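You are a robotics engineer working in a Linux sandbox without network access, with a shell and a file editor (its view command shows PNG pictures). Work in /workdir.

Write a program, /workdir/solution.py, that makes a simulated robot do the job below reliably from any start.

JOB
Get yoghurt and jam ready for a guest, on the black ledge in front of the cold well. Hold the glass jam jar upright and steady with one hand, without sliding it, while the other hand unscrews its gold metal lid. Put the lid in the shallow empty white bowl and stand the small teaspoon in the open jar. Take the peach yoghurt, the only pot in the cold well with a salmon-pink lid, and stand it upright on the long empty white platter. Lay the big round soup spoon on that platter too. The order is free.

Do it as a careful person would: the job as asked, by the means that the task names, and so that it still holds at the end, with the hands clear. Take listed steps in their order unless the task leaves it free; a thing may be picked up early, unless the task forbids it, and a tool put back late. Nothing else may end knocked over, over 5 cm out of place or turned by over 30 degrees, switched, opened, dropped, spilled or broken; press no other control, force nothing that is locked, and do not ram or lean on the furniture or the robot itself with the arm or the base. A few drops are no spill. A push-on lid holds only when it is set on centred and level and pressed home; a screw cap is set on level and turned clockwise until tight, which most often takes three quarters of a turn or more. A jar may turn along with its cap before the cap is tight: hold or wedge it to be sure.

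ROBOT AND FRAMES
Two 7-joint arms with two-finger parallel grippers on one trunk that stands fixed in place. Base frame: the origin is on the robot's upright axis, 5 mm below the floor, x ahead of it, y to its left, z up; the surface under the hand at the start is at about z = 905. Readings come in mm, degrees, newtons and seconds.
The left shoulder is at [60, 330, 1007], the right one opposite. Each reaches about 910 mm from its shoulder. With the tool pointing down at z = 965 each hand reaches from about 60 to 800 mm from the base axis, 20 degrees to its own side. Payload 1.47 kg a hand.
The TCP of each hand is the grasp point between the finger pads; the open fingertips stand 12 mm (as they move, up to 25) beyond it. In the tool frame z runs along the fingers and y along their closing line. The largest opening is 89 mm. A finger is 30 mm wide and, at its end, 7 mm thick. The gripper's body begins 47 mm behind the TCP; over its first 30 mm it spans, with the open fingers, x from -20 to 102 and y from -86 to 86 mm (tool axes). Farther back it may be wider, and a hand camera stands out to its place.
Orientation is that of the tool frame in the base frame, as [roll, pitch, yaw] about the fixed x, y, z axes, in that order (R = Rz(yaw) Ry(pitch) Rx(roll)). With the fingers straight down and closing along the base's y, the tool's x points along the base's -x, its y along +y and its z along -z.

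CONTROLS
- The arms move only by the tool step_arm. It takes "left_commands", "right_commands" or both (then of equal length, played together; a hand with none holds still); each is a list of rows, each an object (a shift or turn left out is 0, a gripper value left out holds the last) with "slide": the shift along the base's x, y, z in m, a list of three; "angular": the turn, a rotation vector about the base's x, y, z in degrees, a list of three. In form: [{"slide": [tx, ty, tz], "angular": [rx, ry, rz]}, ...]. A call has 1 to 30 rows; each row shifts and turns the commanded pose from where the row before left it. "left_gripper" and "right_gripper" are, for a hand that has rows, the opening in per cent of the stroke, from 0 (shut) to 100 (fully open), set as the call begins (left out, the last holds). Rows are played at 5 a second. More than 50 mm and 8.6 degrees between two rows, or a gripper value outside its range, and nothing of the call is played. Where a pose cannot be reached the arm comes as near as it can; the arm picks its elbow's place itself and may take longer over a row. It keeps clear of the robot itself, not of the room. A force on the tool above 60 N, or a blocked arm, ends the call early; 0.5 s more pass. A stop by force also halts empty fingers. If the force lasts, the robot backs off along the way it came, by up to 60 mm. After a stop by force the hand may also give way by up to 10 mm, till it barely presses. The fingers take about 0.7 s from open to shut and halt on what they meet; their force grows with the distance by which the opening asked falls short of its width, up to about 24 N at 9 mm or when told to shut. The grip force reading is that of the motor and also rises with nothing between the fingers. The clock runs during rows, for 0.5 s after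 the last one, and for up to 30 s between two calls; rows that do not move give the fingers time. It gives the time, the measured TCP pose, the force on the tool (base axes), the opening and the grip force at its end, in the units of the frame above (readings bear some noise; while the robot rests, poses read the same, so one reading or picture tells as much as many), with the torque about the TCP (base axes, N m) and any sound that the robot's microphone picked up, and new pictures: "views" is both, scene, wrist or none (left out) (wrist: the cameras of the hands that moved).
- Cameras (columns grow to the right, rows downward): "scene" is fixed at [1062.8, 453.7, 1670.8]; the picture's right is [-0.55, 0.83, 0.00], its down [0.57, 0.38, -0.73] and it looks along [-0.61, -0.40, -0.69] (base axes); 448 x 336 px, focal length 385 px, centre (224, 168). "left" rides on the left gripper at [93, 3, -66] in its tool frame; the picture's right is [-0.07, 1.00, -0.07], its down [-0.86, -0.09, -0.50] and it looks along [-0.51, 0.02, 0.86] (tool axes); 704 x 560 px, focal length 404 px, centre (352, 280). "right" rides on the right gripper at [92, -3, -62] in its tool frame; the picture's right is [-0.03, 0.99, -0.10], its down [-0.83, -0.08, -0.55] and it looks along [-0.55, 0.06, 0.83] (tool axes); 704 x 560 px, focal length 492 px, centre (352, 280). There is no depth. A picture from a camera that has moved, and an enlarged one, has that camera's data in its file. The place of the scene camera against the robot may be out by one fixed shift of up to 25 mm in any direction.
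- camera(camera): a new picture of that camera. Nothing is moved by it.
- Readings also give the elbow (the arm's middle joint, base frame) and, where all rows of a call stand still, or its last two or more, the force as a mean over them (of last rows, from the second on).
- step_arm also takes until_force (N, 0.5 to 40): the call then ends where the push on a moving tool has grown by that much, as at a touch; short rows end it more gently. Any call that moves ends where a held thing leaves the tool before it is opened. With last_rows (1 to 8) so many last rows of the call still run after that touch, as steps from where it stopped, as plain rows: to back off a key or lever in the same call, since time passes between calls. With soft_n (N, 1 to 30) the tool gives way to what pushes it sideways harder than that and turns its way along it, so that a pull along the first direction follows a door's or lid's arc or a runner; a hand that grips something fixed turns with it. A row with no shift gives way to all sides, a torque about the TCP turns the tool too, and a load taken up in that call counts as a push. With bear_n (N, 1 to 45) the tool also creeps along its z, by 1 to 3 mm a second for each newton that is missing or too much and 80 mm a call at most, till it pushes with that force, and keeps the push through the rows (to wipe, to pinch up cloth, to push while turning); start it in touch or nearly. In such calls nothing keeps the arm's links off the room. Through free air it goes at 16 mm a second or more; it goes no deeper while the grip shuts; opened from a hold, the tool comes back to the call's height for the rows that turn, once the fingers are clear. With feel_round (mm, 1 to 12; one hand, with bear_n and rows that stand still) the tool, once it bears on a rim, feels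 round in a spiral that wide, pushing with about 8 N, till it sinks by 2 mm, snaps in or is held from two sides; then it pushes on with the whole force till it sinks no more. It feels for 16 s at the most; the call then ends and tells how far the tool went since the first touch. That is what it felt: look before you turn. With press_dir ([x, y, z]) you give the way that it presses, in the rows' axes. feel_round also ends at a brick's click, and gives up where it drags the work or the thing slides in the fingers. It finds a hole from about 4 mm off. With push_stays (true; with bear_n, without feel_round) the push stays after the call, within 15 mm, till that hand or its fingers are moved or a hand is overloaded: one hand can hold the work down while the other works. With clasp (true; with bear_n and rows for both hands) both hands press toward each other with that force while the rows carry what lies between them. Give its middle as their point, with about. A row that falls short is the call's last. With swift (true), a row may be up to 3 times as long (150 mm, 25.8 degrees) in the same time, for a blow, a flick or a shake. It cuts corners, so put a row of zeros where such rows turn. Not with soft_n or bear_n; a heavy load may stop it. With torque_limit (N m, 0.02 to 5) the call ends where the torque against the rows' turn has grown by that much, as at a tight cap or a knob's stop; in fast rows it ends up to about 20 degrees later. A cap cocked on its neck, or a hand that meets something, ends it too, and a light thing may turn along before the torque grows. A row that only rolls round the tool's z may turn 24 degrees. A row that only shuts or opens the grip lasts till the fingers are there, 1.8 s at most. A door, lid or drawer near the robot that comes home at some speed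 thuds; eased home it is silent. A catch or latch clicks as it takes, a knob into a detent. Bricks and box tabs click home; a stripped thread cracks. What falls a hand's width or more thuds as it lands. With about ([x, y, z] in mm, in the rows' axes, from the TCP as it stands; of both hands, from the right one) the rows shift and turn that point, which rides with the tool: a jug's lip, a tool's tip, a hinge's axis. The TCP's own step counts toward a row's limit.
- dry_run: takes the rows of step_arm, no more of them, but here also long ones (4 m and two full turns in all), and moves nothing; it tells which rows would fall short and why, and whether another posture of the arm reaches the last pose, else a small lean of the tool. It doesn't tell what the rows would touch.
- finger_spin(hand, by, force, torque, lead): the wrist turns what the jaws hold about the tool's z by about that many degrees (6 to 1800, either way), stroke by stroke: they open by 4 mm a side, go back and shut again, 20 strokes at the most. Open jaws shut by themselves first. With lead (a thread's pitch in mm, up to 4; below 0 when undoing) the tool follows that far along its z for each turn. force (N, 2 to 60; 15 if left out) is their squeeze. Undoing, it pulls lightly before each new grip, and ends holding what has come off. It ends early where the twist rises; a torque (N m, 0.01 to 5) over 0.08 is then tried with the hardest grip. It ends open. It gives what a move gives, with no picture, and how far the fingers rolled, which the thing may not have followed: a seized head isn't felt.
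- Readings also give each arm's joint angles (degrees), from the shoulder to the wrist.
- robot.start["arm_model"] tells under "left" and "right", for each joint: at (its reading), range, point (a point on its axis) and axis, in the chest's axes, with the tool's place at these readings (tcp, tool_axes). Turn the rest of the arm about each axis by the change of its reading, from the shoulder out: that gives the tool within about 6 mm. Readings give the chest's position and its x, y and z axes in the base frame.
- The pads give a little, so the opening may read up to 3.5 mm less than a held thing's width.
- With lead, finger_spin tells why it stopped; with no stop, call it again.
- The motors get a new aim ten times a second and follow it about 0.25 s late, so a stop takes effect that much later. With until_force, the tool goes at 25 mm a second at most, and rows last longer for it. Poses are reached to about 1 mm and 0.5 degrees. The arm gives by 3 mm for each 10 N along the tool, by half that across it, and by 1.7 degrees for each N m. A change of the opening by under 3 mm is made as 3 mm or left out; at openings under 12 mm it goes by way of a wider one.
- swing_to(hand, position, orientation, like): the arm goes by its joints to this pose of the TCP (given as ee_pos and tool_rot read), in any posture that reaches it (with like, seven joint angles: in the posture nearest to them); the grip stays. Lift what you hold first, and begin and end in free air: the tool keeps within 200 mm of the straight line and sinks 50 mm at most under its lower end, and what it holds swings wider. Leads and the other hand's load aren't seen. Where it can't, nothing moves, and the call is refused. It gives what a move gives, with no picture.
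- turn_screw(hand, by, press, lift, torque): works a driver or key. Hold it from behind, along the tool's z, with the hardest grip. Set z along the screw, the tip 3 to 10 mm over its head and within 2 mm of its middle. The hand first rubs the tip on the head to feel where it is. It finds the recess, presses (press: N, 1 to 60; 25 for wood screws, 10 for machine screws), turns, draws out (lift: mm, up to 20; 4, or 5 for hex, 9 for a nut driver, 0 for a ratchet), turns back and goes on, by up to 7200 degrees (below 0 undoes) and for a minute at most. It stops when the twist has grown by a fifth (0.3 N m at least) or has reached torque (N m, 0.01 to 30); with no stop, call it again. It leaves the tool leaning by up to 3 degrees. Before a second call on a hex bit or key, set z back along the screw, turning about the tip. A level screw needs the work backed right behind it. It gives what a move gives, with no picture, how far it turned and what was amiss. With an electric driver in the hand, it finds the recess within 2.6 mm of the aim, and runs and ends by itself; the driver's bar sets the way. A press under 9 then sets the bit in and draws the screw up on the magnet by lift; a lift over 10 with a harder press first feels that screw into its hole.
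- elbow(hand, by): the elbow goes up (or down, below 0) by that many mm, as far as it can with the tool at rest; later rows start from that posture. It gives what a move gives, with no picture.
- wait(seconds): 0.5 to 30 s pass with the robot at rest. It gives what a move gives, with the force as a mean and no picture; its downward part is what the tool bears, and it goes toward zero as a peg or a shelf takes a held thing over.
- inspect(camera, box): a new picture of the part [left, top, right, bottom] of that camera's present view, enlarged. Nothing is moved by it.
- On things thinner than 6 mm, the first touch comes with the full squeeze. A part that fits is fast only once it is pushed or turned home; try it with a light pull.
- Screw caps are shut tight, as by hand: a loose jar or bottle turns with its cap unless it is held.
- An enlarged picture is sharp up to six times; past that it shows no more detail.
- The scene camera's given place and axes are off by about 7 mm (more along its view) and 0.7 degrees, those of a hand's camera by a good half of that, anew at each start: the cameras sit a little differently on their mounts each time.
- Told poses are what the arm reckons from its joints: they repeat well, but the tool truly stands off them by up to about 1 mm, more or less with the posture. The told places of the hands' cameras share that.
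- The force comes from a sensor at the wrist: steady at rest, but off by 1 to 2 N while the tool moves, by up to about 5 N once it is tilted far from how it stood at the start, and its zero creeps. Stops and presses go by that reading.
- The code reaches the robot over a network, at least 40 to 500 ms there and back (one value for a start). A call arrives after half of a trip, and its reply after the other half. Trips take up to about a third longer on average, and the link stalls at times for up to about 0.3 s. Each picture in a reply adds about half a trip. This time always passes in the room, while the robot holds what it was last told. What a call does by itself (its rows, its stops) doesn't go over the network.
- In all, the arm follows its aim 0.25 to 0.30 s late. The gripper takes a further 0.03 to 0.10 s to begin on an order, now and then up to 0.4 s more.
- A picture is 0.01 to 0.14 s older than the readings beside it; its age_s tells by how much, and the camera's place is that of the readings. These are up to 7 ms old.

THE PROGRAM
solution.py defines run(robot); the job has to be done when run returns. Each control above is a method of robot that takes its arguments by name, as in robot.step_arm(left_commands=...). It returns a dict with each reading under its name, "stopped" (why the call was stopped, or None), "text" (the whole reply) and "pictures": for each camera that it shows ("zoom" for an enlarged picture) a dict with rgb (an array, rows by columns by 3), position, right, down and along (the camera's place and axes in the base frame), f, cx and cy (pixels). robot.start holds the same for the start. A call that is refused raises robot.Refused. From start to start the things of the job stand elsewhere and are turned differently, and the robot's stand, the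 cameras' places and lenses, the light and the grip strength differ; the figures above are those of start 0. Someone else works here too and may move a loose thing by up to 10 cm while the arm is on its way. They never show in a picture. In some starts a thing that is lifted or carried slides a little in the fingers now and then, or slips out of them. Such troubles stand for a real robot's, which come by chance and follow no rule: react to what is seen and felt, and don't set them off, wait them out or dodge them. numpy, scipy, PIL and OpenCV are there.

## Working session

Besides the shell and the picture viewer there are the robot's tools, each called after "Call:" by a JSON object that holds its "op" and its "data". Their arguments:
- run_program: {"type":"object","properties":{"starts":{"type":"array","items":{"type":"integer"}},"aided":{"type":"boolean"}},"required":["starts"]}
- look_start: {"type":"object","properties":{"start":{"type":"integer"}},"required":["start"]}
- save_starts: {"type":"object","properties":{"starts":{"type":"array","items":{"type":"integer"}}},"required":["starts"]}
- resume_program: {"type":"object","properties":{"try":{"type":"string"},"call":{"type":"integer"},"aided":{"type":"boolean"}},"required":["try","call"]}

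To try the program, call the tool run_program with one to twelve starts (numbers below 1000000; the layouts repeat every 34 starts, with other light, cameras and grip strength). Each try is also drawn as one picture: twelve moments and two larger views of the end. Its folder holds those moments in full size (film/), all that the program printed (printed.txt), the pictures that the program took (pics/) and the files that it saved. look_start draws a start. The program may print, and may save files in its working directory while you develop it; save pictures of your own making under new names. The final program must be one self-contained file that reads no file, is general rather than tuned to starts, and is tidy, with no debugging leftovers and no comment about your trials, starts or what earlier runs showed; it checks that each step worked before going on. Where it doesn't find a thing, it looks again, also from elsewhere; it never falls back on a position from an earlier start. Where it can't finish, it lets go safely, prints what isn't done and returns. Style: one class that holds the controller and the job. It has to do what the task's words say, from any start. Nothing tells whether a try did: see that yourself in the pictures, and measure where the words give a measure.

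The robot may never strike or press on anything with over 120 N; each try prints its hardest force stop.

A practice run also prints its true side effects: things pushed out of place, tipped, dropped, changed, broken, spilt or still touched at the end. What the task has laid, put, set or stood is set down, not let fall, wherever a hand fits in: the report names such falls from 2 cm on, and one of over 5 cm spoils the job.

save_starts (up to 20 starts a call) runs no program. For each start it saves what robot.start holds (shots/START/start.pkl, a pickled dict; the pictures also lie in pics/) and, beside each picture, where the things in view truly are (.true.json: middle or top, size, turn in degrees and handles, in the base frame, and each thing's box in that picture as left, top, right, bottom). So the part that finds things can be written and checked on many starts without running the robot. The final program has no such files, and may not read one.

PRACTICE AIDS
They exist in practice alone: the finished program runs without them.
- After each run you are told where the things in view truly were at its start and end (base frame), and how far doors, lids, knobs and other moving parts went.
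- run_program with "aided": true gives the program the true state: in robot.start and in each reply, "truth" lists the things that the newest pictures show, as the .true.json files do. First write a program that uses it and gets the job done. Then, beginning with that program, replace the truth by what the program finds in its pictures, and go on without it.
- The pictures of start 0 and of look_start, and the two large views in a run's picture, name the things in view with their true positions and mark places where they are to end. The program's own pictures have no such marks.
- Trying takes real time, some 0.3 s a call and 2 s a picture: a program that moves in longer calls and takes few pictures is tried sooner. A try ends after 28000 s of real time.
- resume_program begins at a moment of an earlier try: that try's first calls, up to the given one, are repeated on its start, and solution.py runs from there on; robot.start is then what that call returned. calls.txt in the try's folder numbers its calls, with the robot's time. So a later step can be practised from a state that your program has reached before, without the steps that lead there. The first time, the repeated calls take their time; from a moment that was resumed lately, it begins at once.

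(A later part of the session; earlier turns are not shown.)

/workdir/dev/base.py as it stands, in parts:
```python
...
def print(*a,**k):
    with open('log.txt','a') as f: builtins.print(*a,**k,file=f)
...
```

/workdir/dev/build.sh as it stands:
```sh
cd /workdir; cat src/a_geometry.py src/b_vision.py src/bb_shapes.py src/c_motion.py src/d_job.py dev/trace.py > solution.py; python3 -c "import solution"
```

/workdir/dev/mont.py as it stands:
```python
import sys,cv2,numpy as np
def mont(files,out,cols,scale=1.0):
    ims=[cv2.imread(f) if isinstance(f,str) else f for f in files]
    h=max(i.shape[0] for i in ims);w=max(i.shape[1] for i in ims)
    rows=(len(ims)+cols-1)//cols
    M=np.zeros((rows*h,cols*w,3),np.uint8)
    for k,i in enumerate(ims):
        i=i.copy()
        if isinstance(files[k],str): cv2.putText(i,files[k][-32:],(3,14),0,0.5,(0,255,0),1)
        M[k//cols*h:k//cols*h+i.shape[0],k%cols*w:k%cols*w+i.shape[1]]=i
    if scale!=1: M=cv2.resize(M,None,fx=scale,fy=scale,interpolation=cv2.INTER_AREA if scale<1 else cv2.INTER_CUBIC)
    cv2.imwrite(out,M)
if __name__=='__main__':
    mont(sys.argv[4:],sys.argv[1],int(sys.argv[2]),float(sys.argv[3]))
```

Call:
{"op": "run_program", "data": {"starts": [170,171,172,173,174,175,176,177,178,179,180,192]}}

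```text
start 170: the program ran to its end; ended at 499 s after 257 calls; force stops 0; side effects: none; picture: runs/031_start170/film.png
truly, at the start (base frame, mm): apricot jam jar middle [551.0, 44.0, 956.0], turned 161.0 degrees; lid middle [551.0, 44.0, 1004.0], turned 161.0 degrees; spare bowl top [476.0, -377.0, 911.0], turned 2.0 degrees; teaspoon middle [482.0, -205.0, 912.0], turned -68.0 degrees; jam top [551.0, 44.0, 909.0], turned 161.0 degrees; peach yoghurt pot middle [748.0, -274.0, 808.0], turned -23.0 degrees; spare platter middle [499.0, 369.0, 915.0], turned -19.0 degrees; soup spoon middle [417.0, 173.0, 914.0], turned -179.0 degrees; spare bowl middle [476.0, -377.0, 930.0], turned 2.0 degrees; fridge thermostat middle [310.0, -140.0, 795.0], turned to -25.0 degrees (shut -75.0, open 75.0); fridge switch middle [324.0, -56.0, 798.0], turned to 10.0 degrees (shut -10.0, open 10.0); cold well thermostat middle [354.0, 378.0, 795.0], turned to -25.0 degrees (shut -75.0, open 75.0)
truly, at the end (base frame, mm): apricot jam jar middle [551.0, 44.0, 956.0], turned 161.0 degrees; lid middle [478.0, -378.0, 918.0], turned 121.0 degrees; spare bowl top [476.0, -378.0, 911.0], turned 2.0 degrees; jam top [551.0, 44.0, 909.0], turned 161.0 degrees; peach yoghurt pot middle [413.0, 400.0, 942.0], turned -23.0 degrees; spare platter middle [499.0, 369.0, 915.0], turned -19.0 degrees; soup spoon middle [527.0, 343.0, 918.0], turned 176.0 degrees; foil lid middle [412.0, 398.0, 975.0], its own corners [[379.0, 386.0, 975.0], [427.0, 366.0, 975.0], [447.0, 414.0, 975.0], [399.0, 434.0, 975.0]], 100% lying open; spare bowl middle [476.0, -378.0, 930.0], turned 2.0 degrees; kitchen scale tare button middle [553.0, -532.0, 924.0], slid to -0.0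 (shut 0.0, open 2.0); cereal bowl middle [580.0, -713.0, 937.0], turned -119.0 degrees
truly, parts that move: fridge thermostat turns from -75 (shut) to 75 (open) degrees: -25 at the start, -25 to -25 on the way, -25 at the end; fridge switch turns from -10 (shut) to 10 (open) degrees: 10 at the start, 10 to 10 on the way, 10 at the end; cold well thermostat turns from -75 (shut) to 75 (open) degrees: -25 at the start, -25 to -25 on the way, -25 at the end; kitchen scale tare button slides from 0 (shut) to 2 (open) mm: -0 at the start, -0 to -0 on the way, -0 at the end
all is served

start 171: the program ran to its end; ended at 386 s after 221 calls; force stops 0; side effects: none; picture: runs/031_start171/film.png
truly, at the start (base frame, mm): apricot jam jar middle [368.0, 104.0, 946.0], turned -22.0 degrees; lid middle [368.0, 104.0, 995.0], turned 9.0 degrees; spare bowl top [441.0, -251.0, 901.0], turned -68.0 degrees; teaspoon middle [389.0, -67.0, 902.0], turned -146.0 degrees; jam top [368.0, 104.0, 899.0], turned -22.0 degrees; peach yoghurt pot middle [734.0, -216.0, 798.0], turned -14.0 degrees; spare platter middle [420.0, 366.0, 905.0], turned -86.0 degrees; soup spoon middle [293.0, 319.0, 904.0], turned -88.0 degrees; spare bowl middle [441.0, -251.0, 920.0], turned -68.0 degrees
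truly, at the end (base frame, mm): apricot jam jar middle [367.0, 105.0, 946.0], turned -21.0 degrees; lid middle [442.0, -251.0, 908.0], turned 160.0 degrees; spare bowl top [442.0, -251.0, 901.0], turned -68.0 degrees; teaspoon middle [368.0, 105.0, 962.0], turned -178.0 degrees; jam top [367.0, 105.0, 899.0], turned -21.0 degrees; peach yoghurt pot middle [429.0, 274.0, 932.0], turned 1.0 degrees; spare platter middle [420.0, 366.0, 905.0], turned -86.0 degrees; soup spoon middle [403.0, 401.0, 908.0], turned -86.0 degrees; foil lid middle [429.0, 272.0, 965.0], its own corners [[403.0, 248.0, 965.0], [455.0, 249.0, 965.0], [454.0, 301.0, 965.0], [402.0, 299.0, 965.0]], 100% lying open; side plate middle [343.0, 858.0, 936.0], turned -91.0 degrees; side plate middle [343.0, 858.0, 929.0], turned -96.0 degrees; side plate middle [343.0, 858.0, 923.0], turned -84.0 degrees; side plate middle [343.0, 858.0, 917.0], turned -83.0 degrees; side plate middle [343.0, 858.0, 911.0], turned -90.0 degrees; side plate middle [343.0, 858.0, 905.0], turned -104.0 degrees; spare bowl middle [442.0, -251.0, 920.0], turned -68.0 degrees
truly, parts that move: kitchen scale tare button slides from 0 (shut) to 2 (open) mm: -0 at the start, -0 to -0 on the way, -0 at the end; fridge thermostat turns from -75 (shut) to 75 (open) degrees: -25 at the start, -25 to -25 on the way, -25 at the end
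all is served

start 172: the program ran to its end; ended at 453 s after 250 calls; force stops 0; side effects: none; picture: runs/031_start172/film.png
truly, at the start (base frame, mm): apricot jam jar middle [479.0, 2.0, 944.0], turned 108.0 degrees; lid middle [479.0, 2.0, 992.0], turned 142.0 degrees; spare bowl top [461.0, -328.0, 899.0], turned 14.0 degrees; teaspoon middle [325.0, -358.0, 900.0], turned 88.0 degrees; jam top [479.0, 2.0, 897.0], turned 108.0 degrees; peach yoghurt pot middle [717.0, -197.0, 796.0], turned -16.0 degrees; spare platter middle [415.0, 366.0, 903.0], turned 105.0 degrees; soup spoon middle [323.0, 31.0, 902.0], turned -80.0 degrees; spare bowl middle [461.0, -328.0, 917.0], turned 14.0 degrees; fridge thermostat middle [267.0, -114.0, 783.0], turned to -25.0 degrees (shut -75.0, open 75.0); fridge switch middle [272.0, -29.0, 785.0], turned to 10.0 degrees (shut -10.0, open 10.0)
truly, at the end (base frame, mm): apricot jam jar middle [478.0, 3.0, 944.0], turned 108.0 degrees; lid middle [462.0, -328.0, 906.0], turned 22.0 degrees; spare bowl top [462.0, -328.0, 899.0], turned 14.0 degrees; teaspoon middle [479.0, 3.0, 959.0], turned 129.0 degrees; jam top [478.0, 3.0, 897.0], turned 108.0 degrees; peach yoghurt pot middle [439.0, 277.0, 930.0], turned 14.0 degrees; spare platter middle [415.0, 366.0, 903.0], turned 105.0 degrees; soup spoon middle [391.0, 395.0, 906.0], turned -75.0 degrees; foil lid middle [439.0, 275.0, 963.0], its own corners [[420.0, 246.0, 963.0], [470.0, 258.0, 963.0], [458.0, 308.0, 963.0], [408.0, 296.0, 963.0]], 100% lying open; spare bowl middle [462.0, -328.0, 917.0], turned 14.0 degrees; cereal bowl middle [617.0, -652.0, 929.0], turned -82.0 degrees; side plate middle [377.0, 895.0, 915.0], turned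 -86.0 degrees; side plate middle [377.0, 895.0, 909.0], turned -92.0 degrees; side plate middle [377.0, 895.0, 903.0], turned -106.0 degrees
truly, parts that move: fridge thermostat turns from -75 (shut) to 75 (open) degrees: -25 at the start, -25 to -25 on the way, -25 at the end; fridge switch turns from -10 (shut) to 10 (open) degrees: 10 at the start, 10 to 10 on the way, 10 at the end; kitchen scale tare button slides from 0 (shut) to 2 (open) mm: -0 at the start, -0 to -0 on the way, -0 at the end
the teaspoon isn't where it was
all is served

start 173: the program ran to its end; ended at 499 s after 253 calls; force stops 0; side effects: none; picture: runs/031_start173/film.png
truly, at the start (base frame, mm): apricot jam jar middle [535.0, 39.0, 949.0], turned -165.0 degrees; lid middle [535.0, 39.0, 998.0], turned -77.0 degrees; spare bowl top [387.0, -362.0, 904.0], turned -29.0 degrees; teaspoon middle [420.0, 128.0, 905.0], turned -119.0 degrees; peach yoghurt pot middle [754.0, -299.0, 801.0], turned -24.0 degrees; spare platter middle [555.0, 374.0, 908.0], turned -96.0 degrees; soup spoon middle [408.0, 343.0, 907.0], turned -95.0 degrees; spare bowl middle [387.0, -362.0, 923.0], turned -29.0 degrees; fridge switch middle [335.0, -72.0, 790.0], turned to 10.0 degrees (shut -10.0, open 10.0); fridge thermostat middle [319.0, -156.0, 788.0], turned to -25.0 degrees (shut -75.0, open 75.0)
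truly, at the end (base frame, mm): apricot jam jar middle [535.0, 40.0, 949.0], turned -164.0 degrees; lid middle [384.0, -363.0, 911.0], turned 164.0 degrees; spare bowl top [385.0, -362.0, 904.0], turned -29.0 degrees; peach yoghurt pot middle [546.0, 283.0, 935.0], turned -24.0 degrees; spare platter middle [555.0, 374.0, 908.0], turned -96.0 degrees; soup spoon middle [544.0, 411.0, 911.0], turned -96.0 degrees; spare bowl middle [385.0, -362.0, 923.0], turned -29.0 degrees; foil lid middle [545.0, 281.0, 968.0], its own corners [[512.0, 270.0, 968.0], [559.0, 249.0, 968.0], [580.0, 296.0, 968.0], [533.0, 317.0, 968.0]], 100% lying open
truly, parts that move: fridge switch turns from -10 (shut) to 10 (open) degrees: 10 at the start, 10 to 10 on the way, 10 at the end; fridge thermostat turns from -75 (shut) to 75 (open) degrees: -25 at the start, -25 to -25 on the way, -25 at the end; kitchen scale tare button slides from 0 (shut) to 2 (open) mm: -0 at the start, -0 to -0 on the way, -0 at the end; cold well thermostat turns from -75 (shut) to 75 (open) degrees: -25 at the start, -25 to -25 on the way, -25 at the end; glass cupboard drawer slides from 0 (shut) to 475 (open) mm: 0 at the start, 0 to 0 on the way, 0 at the end
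all is served

start 174: the program ran to its end; ended at 557 s after 268 calls; force stops 0; side effects: none; picture: runs/031_start174/film.png
truly, at the start (base frame, mm): apricot jam jar middle [505.0, -102.0, 948.0], turned 75.0 degrees; lid middle [505.0, -102.0, 996.0], turned 75.0 degrees; spare bowl top [513.0, -306.0, 902.0], turned 112.0 degrees; teaspoon middle [496.0, -478.0, 903.0], turned -29.0 degrees; peach yoghurt pot middle [735.0, -309.0, 799.0], turned -19.0 degrees; spare platter middle [494.0, 162.0, 907.0], turned -91.0 degrees; soup spoon middle [344.0, 35.0, 906.0], turned -97.0 degrees; spare bowl middle [513.0, -306.0, 921.0], turned 112.0 degrees; fridge thermostat middle [288.0, -206.0, 786.0], turned to -25.0 degrees (shut -75.0, open 75.0); fridge switch middle [297.0, -121.0, 789.0], turned to 10.0 degrees (shut -10.0, open 10.0)
truly, at the end (base frame, mm): apricot jam jar middle [525.0, -74.0, 948.0], turned 88.0 degrees; lid middle [539.0, -341.0, 909.0], turned 12.0 degrees; spare bowl top [536.0, -337.0, 902.0], turned 103.0 degrees; teaspoon middle [526.0, -73.0, 963.0], turned -129.0 degrees; peach yoghurt pot middle [491.0, 71.0, 933.0], turned -4.0 degrees; spare platter middle [494.0, 162.0, 907.0], turned -91.0 degrees; soup spoon middle [480.0, 198.0, 910.0], turned -92.0 degrees; spare bowl middle [536.0, -337.0, 921.0], turned 103.0 degrees; cereal bowl middle [577.0, -769.0, 930.0], turned -54.0 degrees
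truly, parts that move: fridge thermostat turns from -75 (shut) to 75 (open) degrees: -25 at the start, -25 to -25 on the way, -25 at the end; fridge switch turns from -10 (shut) to 10 (open) degrees: 10 at the start, 10 to 10 on the way, 10 at the end; kitchen scale tare button slides from 0 (shut) to 2 (open) mm: -0 at the start, -0 to -0 on the way, -0 at the end
the teaspoon isn't where it was
all is served

start 175: the program ran to its end; ended at 400 s after 221 calls; force stops 0; side effects: none; picture: runs/031_start175/film.png
truly, at the start (base frame, mm): apricot jam jar middle [354.0, -208.0, 948.0], turned 29.0 degrees; lid middle [354.0, -208.0, 997.0], turned 93.0 degrees; spare bowl top [366.0, -578.0, 902.0], turned -102.0 degrees; teaspoon middle [288.0, -386.0, 903.0], turned -18.0 degrees; jam top [354.0, -208.0, 900.0], turned 29.0 degrees; peach yoghurt pot middle [677.0, -382.0, 799.0], turned -25.0 degrees; spare platter middle [460.0, 61.0, 907.0], turned -97.0 degrees; soup spoon middle [335.0, 33.0, 906.0], turned -104.0 degrees; spare bowl middle [366.0, -578.0, 921.0], turned -102.0 degrees; kitchen scale tare button middle [496.0, -637.0, 915.0], slid to -0.0 (shut 0.0, open 2.0); foil lid middle [595.0, -130.0, 824.0], its own corners [[566.0, -131.0, 826.0], [601.0, -160.0, 833.0], [624.0, -129.0, 822.0], [590.0, -103.0, 816.0]], 100% lying open; foil lid middle [620.0, -91.0, 828.0], its own corners [[596.0, -89.0, 813.0], [609.0, -107.0, 852.0], [644.0, -93.0, 843.0], [630.0, -75.0, 806.0]], 64% lying open; foil lid middle [622.0, -61.0, 822.0], its own corners [[604.0, -39.0, 815.0], [605.0, -85.0, 812.0], [641.0, -82.0, 828.0], [639.0, -39.0, 831.0]], 100% lying open; cream cheese portion middle [622.0, -98.0, 824.0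], turned -50.0 degrees; cream cheese portion middle [595.0, -133.0, 816.0], turned -38.0 degrees; foil lid middle [625.0, -131.0, 824.0], its own corners [[612.0, -145.0, 846.0], [641.0, -110.0, 841.0], [638.0, -118.0, 802.0], [610.0, -151.0, 809.0]], 21% lying open
truly, at the end (base frame, mm): apricot jam jar middle [354.0, -208.0, 948.0], turned 29.0 degrees; lid middle [367.0, -578.0, 909.0], turned -27.0 degrees; spare bowl top [366.0, -578.0, 902.0], turned -102.0 degrees; teaspoon middle [354.0, -207.0, 963.0], turned -95.0 degrees; jam top [354.0, -208.0, 900.0], turned 29.0 degrees; peach yoghurt pot middle [448.0, -31.0, 933.0], turned -10.0 degrees; spare platter middle [460.0, 61.0, 907.0], turned -97.0 degrees; soup spoon middle [448.0, 96.0, 910.0], turned -97.0 degrees; spare bowl middle [366.0, -578.0, 921.0], turned -102.0 degrees; cereal bowl middle [512.0, -784.0, 930.0], turned -58.0 degrees; kitchen scale middle [595.0, -613.0, 905.0], turned -109.0 degrees
truly, parts that move: kitchen scale tare button slides from 0 (shut) to 2 (open) mm: -0 at the start, -0 to -0 on the way, -0 at the end; fridge thermostat turns from -75 (shut) to 75 (open) degrees: -25 at the start, -25 to -25 on the way, -25 at the end; fridge switch turns from -10 (shut) to 10 (open) degrees: 10 at the start, 10 to 10 on the way, 10 at the end; glass cupboard drawer slides from 0 (shut) to 475 (open) mm: 0 at the start, 0 to 0 on the way, 0 at the end
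all is served

start 176: the program ran to its end; ended at 400 s after 222 calls; force stops 0; side effects: none; picture: runs/031_start176/film.png
truly, at the start (base frame, mm): apricot jam jar middle [389.0, -120.0, 951.0], turned -4.0 degrees; lid middle [389.0, -120.0, 1000.0], turned 78.0 degrees; spare bowl top [512.0, -333.0, 905.0], turned 99.0 degrees; teaspoon middle [513.0, -144.0, 907.0], turned -16.0 degrees; jam top [389.0, -120.0, 903.0], turned -4.0 degrees; peach yoghurt pot middle [778.0, -188.0, 802.0], turned -16.0 degrees; spare platter middle [492.0, 245.0, 910.0], turned -88.0 degrees; soup spoon middle [355.0, 191.0, 909.0], turned -84.0 degrees; spare bowl middle [512.0, -333.0, 924.0], turned 99.0 degrees; fridge thermostat middle [327.0, -109.0, 790.0], turned to -25.0 degrees (shut -75.0, open 75.0)
truly, at the end (base frame, mm): apricot jam jar middle [390.0, -119.0, 951.0], turned -3.0 degrees; lid middle [511.0, -334.0, 912.0], turned -42.0 degrees; spare bowl top [512.0, -333.0, 905.0], turned 99.0 degrees; jam top [390.0, -119.0, 903.0], turned -3.0 degrees; peach yoghurt pot middle [495.0, 151.0, 936.0], turned -2.0 degrees; spare platter middle [492.0, 245.0, 910.0], turned -88.0 degrees; soup spoon middle [476.0, 278.0, 913.0], turned -88.0 degrees; spare bowl middle [512.0, -333.0, 924.0], turned 99.0 degrees
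truly, parts that move: fridge thermostat turns from -75 (shut) to 75 (open) degrees: -25 at the start, -25 to -25 on the way, -25 at the end; kitchen scale tare button slides from 0 (shut) to 2 (open) mm: -0 at the start, -0 to -0 on the way, -0 at the end; fridge switch turns from -10 (shut) to 10 (open) degrees: 10 at the start, 10 to 10 on the way, 10 at the end; cold well thermostat turns from -75 (shut) to 75 (open) degrees: -25 at the start, -25 to -25 on the way, -25 at the end
all is served

start 177: the program ran to its end; ended at 464 s after 265 calls; force stops 0; side effects: none; picture: runs/031_start177/film.png
truly, at the start (base frame, mm): apricot jam jar middle [524.0, 191.0, 952.0], turned 24.0 degrees; lid middle [524.0, 191.0, 1001.0], turned 45.0 degrees; spare bowl top [536.0, 22.0, 907.0], turned 0.0 degrees; teaspoon middle [360.0, 143.0, 908.0], turned -70.0 degrees; jam top [524.0, 191.0, 905.0], turned 24.0 degrees; peach yoghurt pot middle [772.0, -247.0, 804.0], turned -19.0 degrees; spare platter middle [512.0, 421.0, 911.0], turned -91.0 degrees; soup spoon middle [365.0, 399.0, 910.0], turned -90.0 degrees; spare bowl middle [536.0, 22.0, 926.0], turned 0.0 degrees; cold well thermostat middle [333.0, 376.0, 791.0], turned to -25.0 degrees (shut -75.0, open 75.0); cooling switch middle [342.0, 461.0, 793.0], turned to 10.0 degrees (shut -10.0, open 10.0); fridge switch middle [334.0, -59.0, 793.0], turned to 10.0 degrees (shut -10.0, open 10.0); canopy light switch middle [343.0, 536.0, 793.0], turned to 10.0 degrees (shut -10.0, open 10.0); fridge thermostat middle [326.0, -144.0, 791.0], turned to -25.0 degrees (shut -75.0, open 75.0)
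truly, at the end (base frame, mm): apricot jam jar middle [524.0, 191.0, 952.0], turned 24.0 degrees; lid middle [537.0, 22.0, 914.0], turned 5.0 degrees; spare bowl top [537.0, 22.0, 907.0], turned 0.0 degrees; teaspoon middle [517.0, 181.0, 972.0], turned 69.0 degrees; jam top [524.0, 191.0, 905.0], turned 24.0 degrees; peach yoghurt pot middle [511.0, 329.0, 938.0], turned -19.0 degrees; spare platter middle [512.0, 421.0, 911.0], turned -91.0 degrees; soup spoon middle [496.0, 457.0, 914.0], turned -91.0 degrees; foil lid middle [511.0, 327.0, 971.0], its own corners [[479.0, 313.0, 970.0], [527.0, 296.0, 971.0], [544.0, 345.0, 970.0], [495.0, 362.0, 971.0]], 100% lying open; side plate middle [451.0, 852.0, 942.0], turned -55.0 degrees; side plate middle [451.0, 852.0, 935.0], turned -60.0 degrees; side plate middle [451.0, 852.0, 929.0], turned -48.0 degrees; side plate middle [451.0, 852.0, 923.0], turned -47.0 degrees; side plate middle [451.0, 853.0, 917.0], turned -54.0 degrees; side plate middle [451.0, 852.0, 911.0], turned -68.0 degrees
truly, parts that move: cold well thermostat turns from -75 (shut) to 75 (open) degrees: -25 at the start, -25 to -25 on the way, -25 at the end; cooling switch turns from -10 (shut) to 10 (open) degrees: 10 at the start, 10 to 10 on the way, 10 at the end; fridge switch turns from -10 (shut) to 10 (open) degrees: 10 at the start, 10 to 10 on the way, 10 at the end; canopy light switch turns from -10 (shut) to 10 (open) degrees: 10 at the start, 10 to 10 on the way, 10 at the end; fridge thermostat turns from -75 (shut) to 75 (open) degrees: -25 at the start, -25 to -25 on the way, -25 at the end; kitchen scale tare button slides from 0 (shut) to 2 (open) mm: -0 at the start, -0 to -0 on the way, -0 at the end
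all is served

start 178: the program ran to its end; ended at 499 s after 253 calls; force stops 0; side effects: none; picture: runs/031_start178/film.png
truly, at the start (base frame, mm): apricot jam jar middle [469.0, -286.0, 951.0], turned -24.0 degrees; lid middle [469.0, -286.0, 1000.0], turned 5.0 degrees; spare bowl top [438.0, -513.0, 906.0], turned 14.0 degrees; teaspoon middle [322.0, -290.0, 907.0], turned 85.0 degrees; jam top [469.0, -286.0, 904.0], turned -24.0 degrees; peach yoghurt pot middle [715.0, -349.0, 803.0], turned -23.0 degrees; spare platter middle [476.0, 14.0, 910.0], turned -95.0 degrees; soup spoon middle [337.0, -27.0, 909.0], turned -92.0 degrees; spare bowl middle [438.0, -513.0, 925.0], turned 14.0 degrees; fridge switch middle [292.0, -129.0, 793.0], turned to 10.0 degrees (shut -10.0, open 10.0); foil lid middle [625.0, -100.0, 827.0], its own corners [[596.0, -101.0, 829.0], [631.0, -129.0, 836.0], [653.0, -98.0, 826.0], [618.0, -73.0, 819.0]], 100% lying open; foil lid middle [648.0, -59.0, 832.0], its own corners [[624.0, -58.0, 816.0], [638.0, -76.0, 856.0], [672.0, -60.0, 847.0], [658.0, -44.0, 809.0]], 64% lying open; foil lid middle [650.0, -29.0, 825.0], its own corners [[631.0, -8.0, 819.0], [633.0, -54.0, 816.0], [668.0, -50.0, 832.0], [665.0, -7.0, 834.0]], 100% lying open; cream cheese portion middle [650.0, -66.0, 827.0], turned -48.0 degrees; foil lid middle [654.0, -99.0, 828.0], its own corners [[642.0, -114.0, 850.0], [669.0, -78.0, 844.0], [667.0, -86.0, 806.0], [640.0, -120.0, 813.0]], 21% lying open; fridge thermostat middle [277.0, -213.0, 790.0], turned to -25.0 degrees (shut -75.0, open 75.0)
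truly, at the end (base frame, mm): apricot jam jar middle [469.0, -286.0, 951.0], turned -24.0 degrees; lid middle [438.0, -513.0, 913.0], turned -35.0 degrees; spare bowl top [438.0, -512.0, 906.0], turned 14.0 degrees; jam top [469.0, -286.0, 904.0], turned -24.0 degrees; peach yoghurt pot middle [468.0, -78.0, 937.0], turned -8.0 degrees; spare platter middle [475.0, 14.0, 910.0], turned -95.0 degrees; soup spoon middle [464.0, 49.0, 913.0], turned -96.0 degrees; spare bowl middle [438.0, -512.0, 925.0], turned 14.0 degrees; canopy light switch middle [345.0, 463.0, 793.0], turned to 10.0 degrees (shut -10.0, open 10.0); cooling switch middle [338.0, 389.0, 793.0], turned to 10.0 degrees (shut -10.0, open 10.0)
truly, parts that move: fridge switch turns from -10 (shut) to 10 (open) degrees: 10 at the start, 10 to 10 on the way, 10 at the end; fridge thermostat turns from -75 (shut) to 75 (open) degrees: -25 at the start, -25 to -25 on the way, -25 at the end; kitchen scale tare button slides from 0 (shut) to 2 (open) mm: -0 at the start, -0 to -0 on the way, -0 at the end; cooling switch turns from -10 (shut) to 10 (open) degrees: 10 at the start, 10 to 10 on the way, 10 at the end; cold well thermostat turns from -75 (shut) to 75 (open) degrees: -25 at the start, -25 to -25 on the way, -25 at the end; canopy light switch turns from -10 (shut) to 10 (open) degrees: 10 at the start, 10 to 10 on the way, 10 at the end; glass cupboard drawer slides from 0 (shut) to 475 (open) mm: 0 at the start, 0 to 0 on the way, 0 at the end
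the teaspoon isn't where it was
all is served

start 179: the program ran to its end; ended at 412 s after 232 calls; force stops 0; side effects: none; picture: runs/031_start179/film.png
truly, at the start (base frame, mm): apricot jam jar middle [423.0, -110.0, 942.0], turned 148.0 degrees; lid middle [423.0, -110.0, 991.0], turned -133.0 degrees; spare bowl top [411.0, -492.0, 897.0], turned 138.0 degrees; teaspoon middle [539.0, -146.0, 898.0], turned -75.0 degrees; jam top [423.0, -110.0, 895.0], turned 148.0 degrees; peach yoghurt pot middle [729.0, -304.0, 794.0], turned -23.0 degrees; spare platter middle [510.0, 270.0, 901.0], turned -95.0 degrees; soup spoon middle [358.0, 189.0, 900.0], turned -94.0 degrees; spare bowl middle [411.0, -492.0, 916.0], turned 138.0 degrees
truly, at the end (base frame, mm): apricot jam jar middle [424.0, -111.0, 942.0], turned 147.0 degrees; lid middle [413.0, -491.0, 904.0], turned 113.0 degrees; spare bowl top [413.0, -492.0, 897.0], turned 138.0 degrees; teaspoon middle [422.0, -110.0, 958.0], turned -74.0 degrees; jam top [424.0, -111.0, 895.0], turned 147.0 degrees; peach yoghurt pot middle [502.0, 179.0, 928.0], turned -23.0 degrees; spare platter middle [510.0, 269.0, 901.0], turned -95.0 degrees; soup spoon middle [499.0, 307.0, 904.0], turned -96.0 degrees; spare bowl middle [413.0, -492.0, 916.0], turned 138.0 degrees; kitchen scale tare button middle [577.0, -577.0, 910.0], slid to -0.0 (shut 0.0, open 2.0); side plate middle [519.0, 820.0, 932.0], turned -100.0 degrees; side plate middle [519.0, 820.0, 926.0], turned -105.0 degrees; side plate middle [519.0, 820.0, 919.0], turned -93.0 degrees; side plate middle [519.0, 820.0, 913.0], turned -93.0 degrees; side plate middle [519.0, 820.0, 907.0], turned -99.0 degrees
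truly, parts that move: kitchen scale tare button slides from 0 (shut) to 2 (open) mm: -0 at the start, -0 to -0 on the way, -0 at the end; fridge switch turns from -10 (shut) to 10 (open) degrees: 10 at the start, 10 to 10 on the way, 10 at the end; fridge thermostat turns from -75 (shut) to 75 (open) degrees: -25 at the start, -25 to -25 on the way, -25 at the end; cold well thermostat turns from -75 (shut) to 75 (open) degrees: -25 at the start, -25 to -25 on the way, -25 at the end; glass cupboard drawer slides from 0 (shut) to 475 (open) mm: 0 at the start, 0 to 0 on the way, 0 at the end
all is served

start 180: the program ran to its end; ended at 376 s after 225 calls; force stops 0; side effects: none; picture: runs/031_start180/film.png
truly, at the start (base frame, mm): apricot jam jar middle [380.0, -273.0, 955.0], turned 28.0 degrees; lid middle [380.0, -273.0, 1003.0], turned 28.0 degrees; spare bowl top [411.0, -463.0, 910.0], turned 3.0 degrees; teaspoon middle [293.0, -376.0, 911.0], turned -94.0 degrees; jam top [380.0, -273.0, 908.0], turned 28.0 degrees; peach yoghurt pot middle [686.0, -334.0, 807.0], turned -22.0 degrees; spare platter middle [470.0, 104.0, 914.0], turned 88.0 degrees; soup spoon middle [314.0, -27.0, 913.0], turned -102.0 degrees; spare bowl middle [411.0, -463.0, 929.0], turned 3.0 degrees; foil lid middle [591.0, -87.0, 831.0], its own corners [[562.0, -89.0, 833.0], [598.0, -116.0, 841.0], [619.0, -85.0, 830.0], [584.0, -60.0, 823.0]], 100% lying open; kitchen scale tare button middle [555.0, -613.0, 923.0], slid to -0.0 (shut 0.0, open 2.0); cream cheese portion middle [590.0, -89.0, 824.0], turned -34.0 degrees; foil lid middle [613.0, -46.0, 836.0], its own corners [[589.0, -46.0, 820.0], [603.0, -63.0, 860.0], [638.0, -47.0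, 851.0], [622.0, -30.0, 813.0]], 64% lying open; cream cheese portion middle [615.0, -53.0, 831.0], turned -47.0 degrees; foil lid middle [614.0, -16.0, 829.0], its own corners [[595.0, 4.0, 823.0], [598.0, -41.0, 820.0], [633.0, -36.0, 836.0], [629.0, 7.0, 838.0]], 100% lying open; foil lid middle [620.0, -86.0, 832.0], its own corners [[609.0, -100.0, 854.0], [635.0, -64.0, 848.0], [632.0, -72.0, 810.0], [607.0, -107.0, 817.0]], 21% lying open
truly, at the end (base frame, mm): apricot jam jar middle [380.0, -273.0, 955.0], turned 29.0 degrees; lid middle [410.0, -465.0, 917.0], turned -10.0 degrees; spare bowl top [411.0, -464.0, 910.0], turned 3.0 degrees; teaspoon middle [381.0, -271.0, 971.0], turned -95.0 degrees; jam top [380.0, -273.0, 908.0], turned 29.0 degrees; peach yoghurt pot middle [465.0, 9.0, 941.0], turned -12.0 degrees; spare platter middle [470.0, 104.0, 914.0], turned 88.0 degrees; soup spoon middle [457.0, 139.0, 917.0], turned -107.0 degrees; spare bowl middle [411.0, -464.0, 929.0], turned 3.0 degrees; side plate middle [451.0, 785.0, 945.0], turned -99.0 degrees; side plate middle [451.0, 785.0, 939.0], turned -104.0 degrees; side plate middle [451.0, 785.0, 932.0], turned -92.0 degrees; side plate middle [451.0, 785.0, 926.0], turned -91.0 degrees; side plate middle [451.0, 785.0, 920.0], turned -98.0 degrees; side plate middle [451.0, 785.0, 914.0], turned -112.0 degrees
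truly, parts that move: kitchen scale tare button slides from 0 (shut) to 2 (open) mm: -0 at the start, -0 to -0 on the way, -0 at the end; fridge thermostat turns from -75 (shut) to 75 (open) degrees: -25 at the start, -25 to -25 on the way, -25 at the end
all is served

start 192: the program ran to its end; ended at 459 s after 241 calls; force stops 0; side effects: none; picture: runs/031_start192/film.png
truly, at the start (base frame, mm): apricot jam jar middle [465.0, -173.0, 942.0], turned -179.0 degrees; lid middle [465.0, -173.0, 990.0], turned -179.0 degrees; spare bowl top [411.0, -343.0, 897.0], turned 156.0 degrees; teaspoon middle [473.0, -54.0, 898.0], turned -180.0 degrees; jam top [465.0, -173.0, 895.0], turned -179.0 degrees; peach yoghurt pot middle [717.0, -307.0, 794.0], turned -17.0 degrees; spare platter middle [440.0, 304.0, 901.0], turned -89.0 degrees; soup spoon middle [306.0, 252.0, 900.0], turned -95.0 degrees; spare bowl middle [411.0, -343.0, 916.0], turned 156.0 degrees
truly, at the end (base frame, mm): apricot jam jar middle [465.0, -173.0, 942.0], turned -179.0 degrees; lid middle [408.0, -345.0, 904.0], turned 141.0 degrees; spare bowl top [411.0, -344.0, 897.0], turned 157.0 degrees; peach yoghurt pot middle [441.0, 214.0, 928.0], turned -3.0 degrees; spare platter middle [440.0, 304.0, 901.0], turned -89.0 degrees; soup spoon middle [425.0, 341.0, 904.0], turned -90.0 degrees; spare bowl middle [411.0, -344.0, 916.0], turned 157.0 degrees; side plate middle [395.0, 790.0, 907.0], turned -93.0 degrees; side plate middle [395.0, 790.0, 901.0], turned -107.0 degrees; kitchen scale middle [612.0, -574.0, 900.0], turned -79.0 degrees; foil lid middle [441.0, 212.0, 961.0], its own corners [[414.0, 189.0, 961.0], [465.0, 187.0, 961.0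], [468.0, 239.0, 961.0], [416.0, 241.0, 961.0]], 100% lying open
truly, parts that move: kitchen scale tare button slides from 0 (shut) to 2 (open) mm: -0 at the start, -0 to -0 on the way, -0 at the end; fridge thermostat turns from -75 (shut) to 75 (open) degrees: -25 at the start, -25 to -25 on the way, -25 at the end
all is served
```

View /workdir/runs/031_start174/film.png

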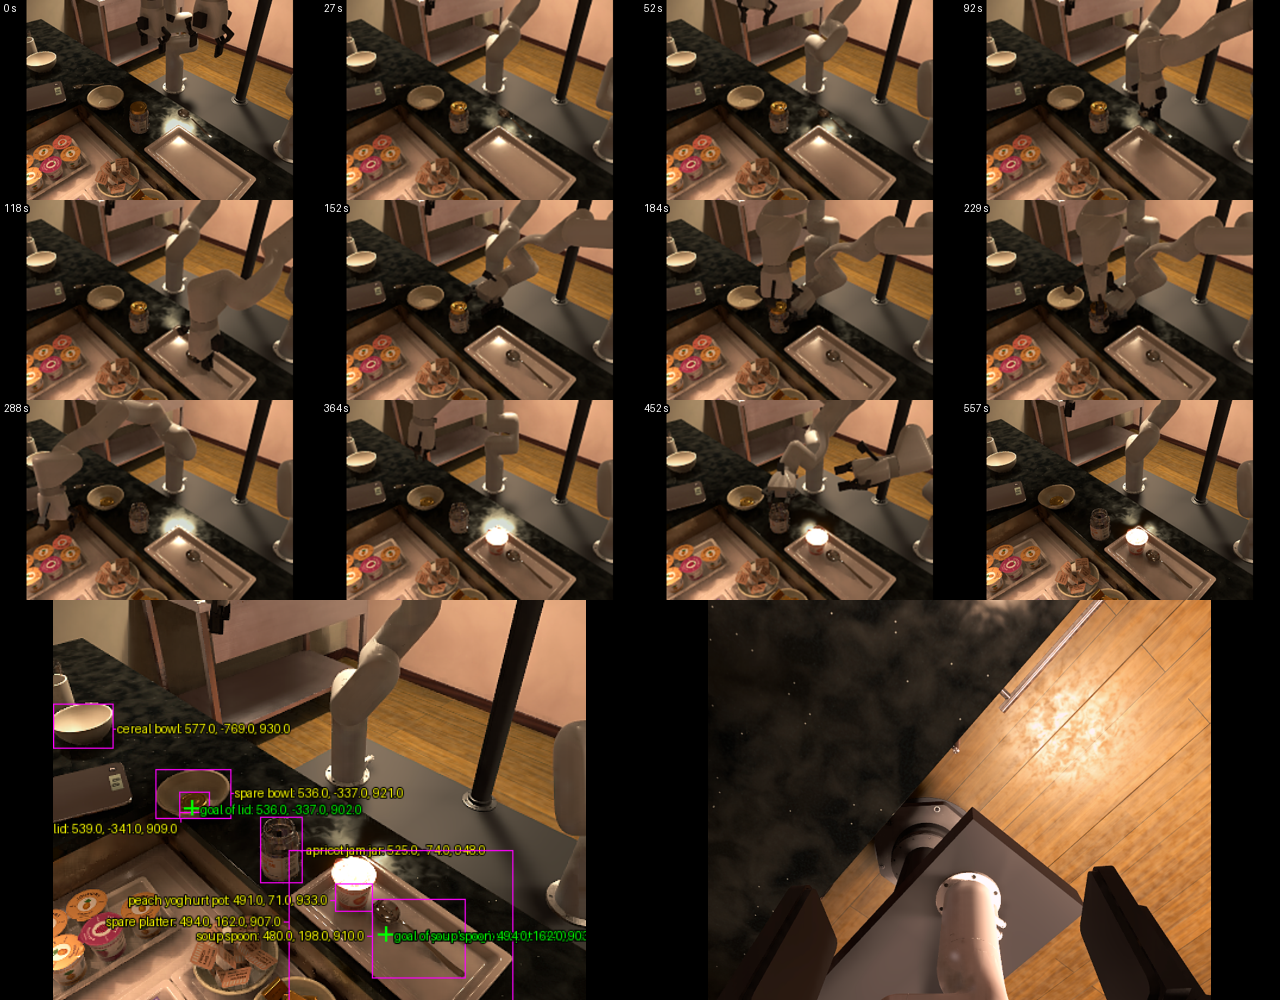

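```bash
cd /workdir/runs/031_start174 && ls . film pics | grep -v json | tr '\n' ' '; head -c 600 calls.txt; echo; wc -l calls.txt
```

```text
.: calls.txt film film.png pics printed.txt solution.py  film: 00_0s.png 01_27s.png 02_52s.png 03_92s.png 04_118s.png 05_152s.png 06_184s.png 07_229s.png 08_288s.png 09_364s.png 10_452s.png 11_557s.png  pics: 000_left.png 000_right.png 000_scene.png 002_left.png 004_right.png 011_left.png 015_left.png 018_left.png 022_left.png 028_right.png 032_right.png 036_right.png 040_right.png 043_right.png 052_left.png 062_left.png 071_left.png 078_left.png 083_left.png 097_right.png 101_right.png 151_right.png 157_right.png 162_right.png 167_right.png 172_right.png 181_right.png 188_right.png 192_right.png 197_right.png 206_right.png 212_right.png 215_right.png 218_right.png 225_right.png 234_right.png 240_left.png 247_left.png 253_left.png 268_right.png 272_right.png 275_right.png 279_right.png 283_right.png 286_right.png 290_right.png 293_right.png 296_right.png 302_left.png 305_left.png 308_left.png 1 1.2 s wait
2 1.7 s camera
3 3.4 s wait
4 3.8 s camera
5 6.6 s swing_to
6 9.1 s swing_to
7 13.4 s swing_to
8 14.9 s wait
9 15.3 s camera
10 18.3 s swing_to
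11 19.8 s wait
12 20.3 s camera
13 22.6 s swing_to
14 24.1 s wait
15 24.6 s camera
16 27.0 s swing_to
17 28.4 s wait
18 28.9 s camera
19 31.6 s swing_to
20 33.6 s swing_to
21 35.7 s swing_to
22 37.2 s wait
23 37.6 s camera
24 40.7 s swing_to
25 42.1 s wait
26 42.6 s camera
27 45.8 s swing_to
28 47.2 s wait
29 47.7 s camera
30 50.6 s swing_to
31 52.0 s wait
32 52.5 s camera
33 54.8 s swing_to
34 56.3 s wait
35 56.7 s camera
36 58.6 s swing_
268 calls.txt
```

```bash
cd /workdir/runs/031_start174 && sed -n 195,268p calls.txt | tr '\n' ';'; python3 /workdir/dev/mont.py /tmp/m.png 4 0.5 pics/240_left.png pics/247_left.png pics/253_left.png pics/268_right.png pics/272_right.png pics/275_right.png pics/279_right.png pics/283_right.png pics/286_right.png pics/290_right.png pics/293_right.png pics/296_right.png
```

```text
195 406.4 s step_arm;196 407.9 s wait;197 408.3 s camera;198 410.1 s step_arm;199 411.3 s step_arm;200 413.8 s swing_to;201 416.3 s swing_to;202 417.8 s wait;203 418.2 s camera;204 420.5 s dry_run;205 422.7 s step_arm;206 429.7 s step_arm;207 436.1 s step_arm;208 437.6 s wait;209 438.0 s camera;210 439.5 s step_arm;211 444.4 s step_arm;212 446.9 s step_arm;213 448.6 s step_arm;214 450.1 s wait;215 450.6 s camera;216 452.4 s step_arm;217 455.0 s step_arm;218 457.5 s swing_to;219 460.0 s swing_to;220 464.3 s swing_to;221 469.9 s swing_to;222 472.0 s swing_to;223 474.1 s swing_to;224 476.0 s swing_to;225 477.8 s swing_to;226 479.4 s swing_to;227 480.8 s wait;228 481.2 s camera;229 483.6 s swing_to;230 485.7 s swing_to;231 487.1 s wait;232 487.6 s camera;233 490.7 s swing_to;234 492.1 s wait;235 492.6 s camera;236 496.4 s swing_to;237 499.2 s swing_to;238 500.7 s wait;239 501.2 s camera;240 504.3 s swing_to;241 505.8 s wait;242 506.2 s camera;243 509.3 s swing_to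;244 510.8 s wait;245 511.2 s camera;246 515.2 s swing_to;247 518.0 s swing_to;248 519.5 s wait;249 519.9 s camera;250 523.1 s swing_to;251 524.6 s wait;252 525.0 s camera;253 528.2 s swing_to;254 529.7 s wait;255 530.1 s camera;256 533.5 s swing_to;257 535.0 s step_arm;258 537.9 s swing_to;259 539.4 s wait;260 539.8 s camera;261 543.2 s swing_to;262 544.6 s wait;263 545.1 s camera;264 548.3 s swing_to;265 549.8 s wait;266 550.3 s camera;267 554.0 s swing_to;268 556.4 s swing_to;
```

View /tmp/m.png

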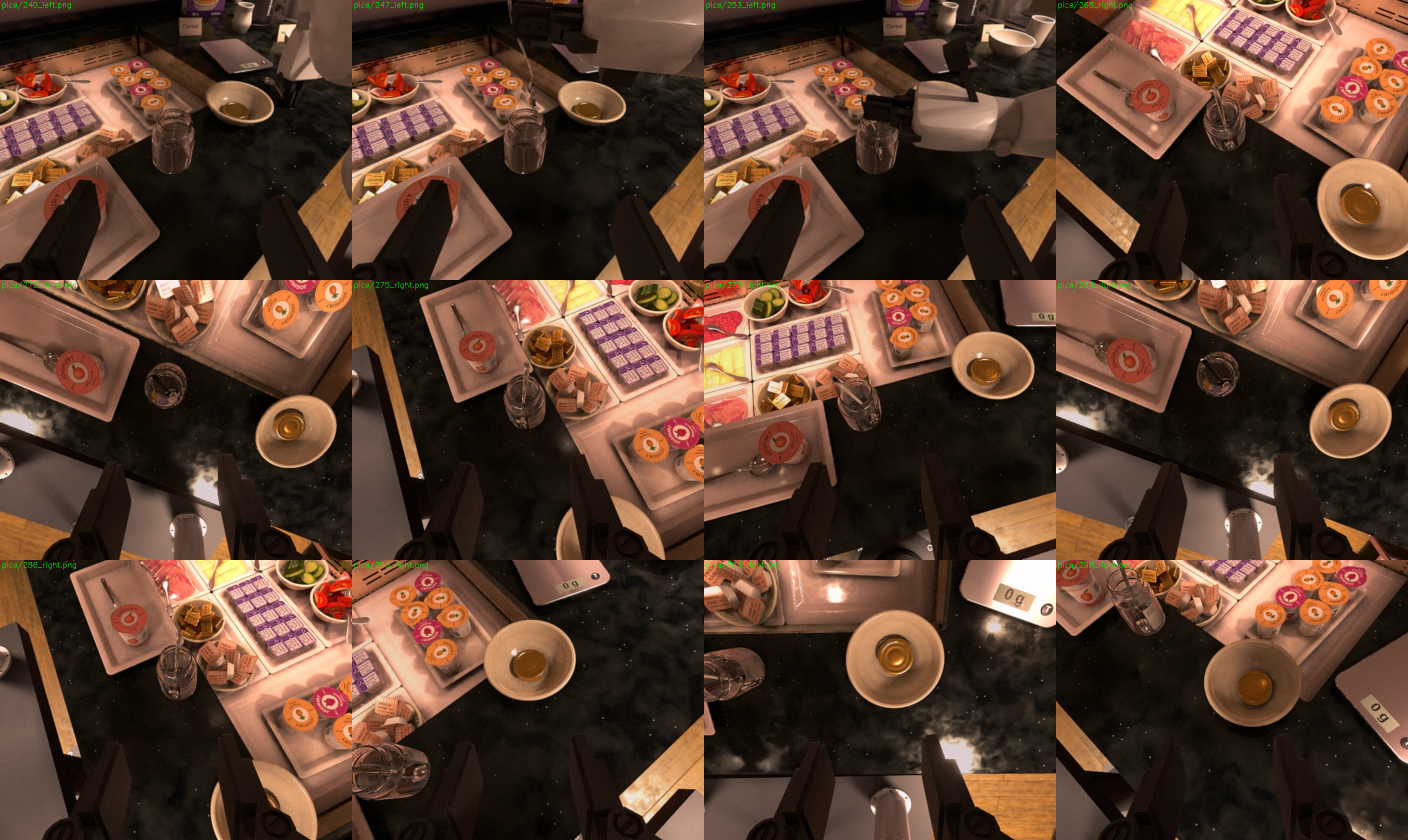

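```bash
cd /workdir && sh dev/build.sh
```

```text
(no output)
```

Call:
{"op": "run_program", "data": {"starts": [174], "aided": true}}

```text
start 174: the program ran to its end; ended at 555 s after 272 calls; force stops 0; side effects: none; picture: runs/032_start174/film.png
truly, at the start (base frame, mm): apricot jam jar middle [505.0, -102.0, 948.0], turned 75.0 degrees; lid middle [505.0, -102.0, 996.0], turned 75.0 degrees; spare bowl top [513.0, -306.0, 902.0], turned 112.0 degrees; teaspoon middle [496.0, -478.0, 903.0], turned -29.0 degrees; peach yoghurt pot middle [735.0, -309.0, 799.0], turned -19.0 degrees; spare platter middle [494.0, 162.0, 907.0], turned -91.0 degrees; soup spoon middle [344.0, 35.0, 906.0], turned -97.0 degrees; spare bowl middle [513.0, -306.0, 921.0], turned 112.0 degrees; fridge thermostat middle [288.0, -206.0, 786.0], turned to -25.0 degrees (shut -75.0, open 75.0); fridge switch middle [297.0, -121.0, 789.0], turned to 10.0 degrees (shut -10.0, open 10.0)
truly, at the end (base frame, mm): apricot jam jar middle [504.0, -102.0, 948.0], turned 76.0 degrees; lid middle [510.0, -307.0, 909.0], turned 36.0 degrees; spare bowl top [512.0, -306.0, 902.0], turned 112.0 degrees; jam top [504.0, -102.0, 900.0], turned 76.0 degrees; peach yoghurt pot middle [491.0, 67.0, 933.0], turned -19.0 degrees; spare platter middle [495.0, 162.0, 907.0], turned -91.0 degrees; soup spoon middle [481.0, 198.0, 910.0], turned -92.0 degrees; spare bowl middle [512.0, -306.0, 921.0], turned 112.0 degrees; cereal bowl middle [577.0, -769.0, 930.0], turned -54.0 degrees
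truly, parts that move: fridge thermostat turns from -75 (shut) to 75 (open) degrees: -25 at the start, -25 to -25 on the way, -25 at the end; fridge switch turns from -10 (shut) to 10 (open) degrees: 10 at the start, 10 to 10 on the way, 10 at the end; kitchen scale tare button slides from 0 (shut) to 2 (open) mm: -0 at the start, -0 to -0 on the way, -0 at the end
the teaspoon didn't get to the jar
the teaspoon slipped out of the right hand
all is served
```

```bash
cd /workdir && cat > dev/probe.py <<'EOF'
import pickle
def run(robot):
    s=robot.start
    print([ (k,s[k]) for k in ('right_ee_pos','right_tool_rot','right_joint angles','right_width','left_ee_pos','left_joint angles','stopped') if k in s])
    print([l for l in s['text'].split('\n') if not l.startswith(('left','right','time','chest'))])
    r=robot.camera(camera='scene')
    print([(x['name'],x.get('centre')) for x in r.get('truth',[]) if x['name'] in('apricot jam jar','spare bowl')])
EOF
cp dev/probe.py solution.py; grep -E "TRUE tea|GRASP tea|SLIPPED|TROUBLE|close_on|NOTE teasp|FELT tea|CARRY tea|INHAND" runs/032_start174/log.txt | cut -c1-190 | tail -28
```

```text
      TRUE tea [495, -479, 933] -29.0 0 [925.0, 940.0] [[478.0, -469.0, 932.0]]
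      INHAND tea [-23.9  -1.4  45.5] tilt 0 0 w 0.0
      TRUE tea [466, -444, 903] -44.0 0 [896.0, 911.0] [[452.0, -430.0, 903.0]]
TROUBLE the teaspoon didn't get to the jar
SLIPPED teaspoon [ 458. -432.  945.]
NOTE teaspoon [ 466.5 -443.1  895. ] 316.3 0.998 0.89
GRASP teaspoon right [ 432.8 -410.9  922.5] 136 12 [-48.   0.   4.]
NOTE teaspoon [ 467.1 -444.4  895. ] 316.3 0.998 0.93
FELT teaspoon 1.9
207 take_flat/close_on/grip r 1 {'right_gripper': 0.0} t 427.2 [433.4, -412.2, 924.4] [180, -12, 136] F [0.0, 0.5, -0.1] w 8.2 27.3 q [70, -33, -76, 128, -25, 72, -128]   
      INHAND tea [ 1.3 -0.3 -1. ] tilt 0 0 w 8.2
      TRUE tea [466, -444, 905] -44.0 0 [898.0, 913.0] [[452.0, -430.0, 905.0]]
CARRY teaspoon right 9 [ 503. -104. 1020.] 75 top 244
      INHAND tea [ 1.1 -0.1 -1.3] tilt 0 0 w 8.2
      TRUE tea [466, -444, 928] -44.0 0 [921.0, 935.0] [[452.0, -430.0, 928.0]]
      INHAND tea [ 5.5 -0.4  1.8] tilt 80 77 w 7.9
      TRUE tea [502, -91, 1096] -93.0 80 [1026.0, 1166.0] [[502.0, -87.0, 1115.0]]
      INHAND tea [ 5.4 -0.1  2.6] tilt 80 77 w 7.9
      TRUE tea [502, -90, 998] -93.0 80 [928.0, 1068.0] [[502.0, -87.0, 1017.0]]
      INHAND tea [5.4 0.1 2.5] tilt 80 77 w 7.9
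      TRUE tea [502, -90, 981] -93.0 80 [911.0, 1051.0] [[502.0, -87.0, 1000.0]]
      INHAND tea [5.  0.  2.7] tilt 80 77 w 7.9
      TRUE tea [502, -90, 977] -93.0 80 [907.0, 1047.0] [[502.0, -87.0, 996.0]]
      INHAND tea [-9.3  3.9 -7.9] tilt 66 77 w 47.9
      TRUE tea [506, -101, 963] -100.0 66 [896.0, 1031.0] [[507.0, -93.0, 981.0]]
NOTE teaspoon [ 502.  -101.4  897.4] 91.0 1.0 0.0
NOTE teaspoon [ 504.4 -102.   896.7] 77.0 0.995 0.78
NOTE teaspoon [ 504.4 -102.6  895.3] 77.0 1.0 0.81
```

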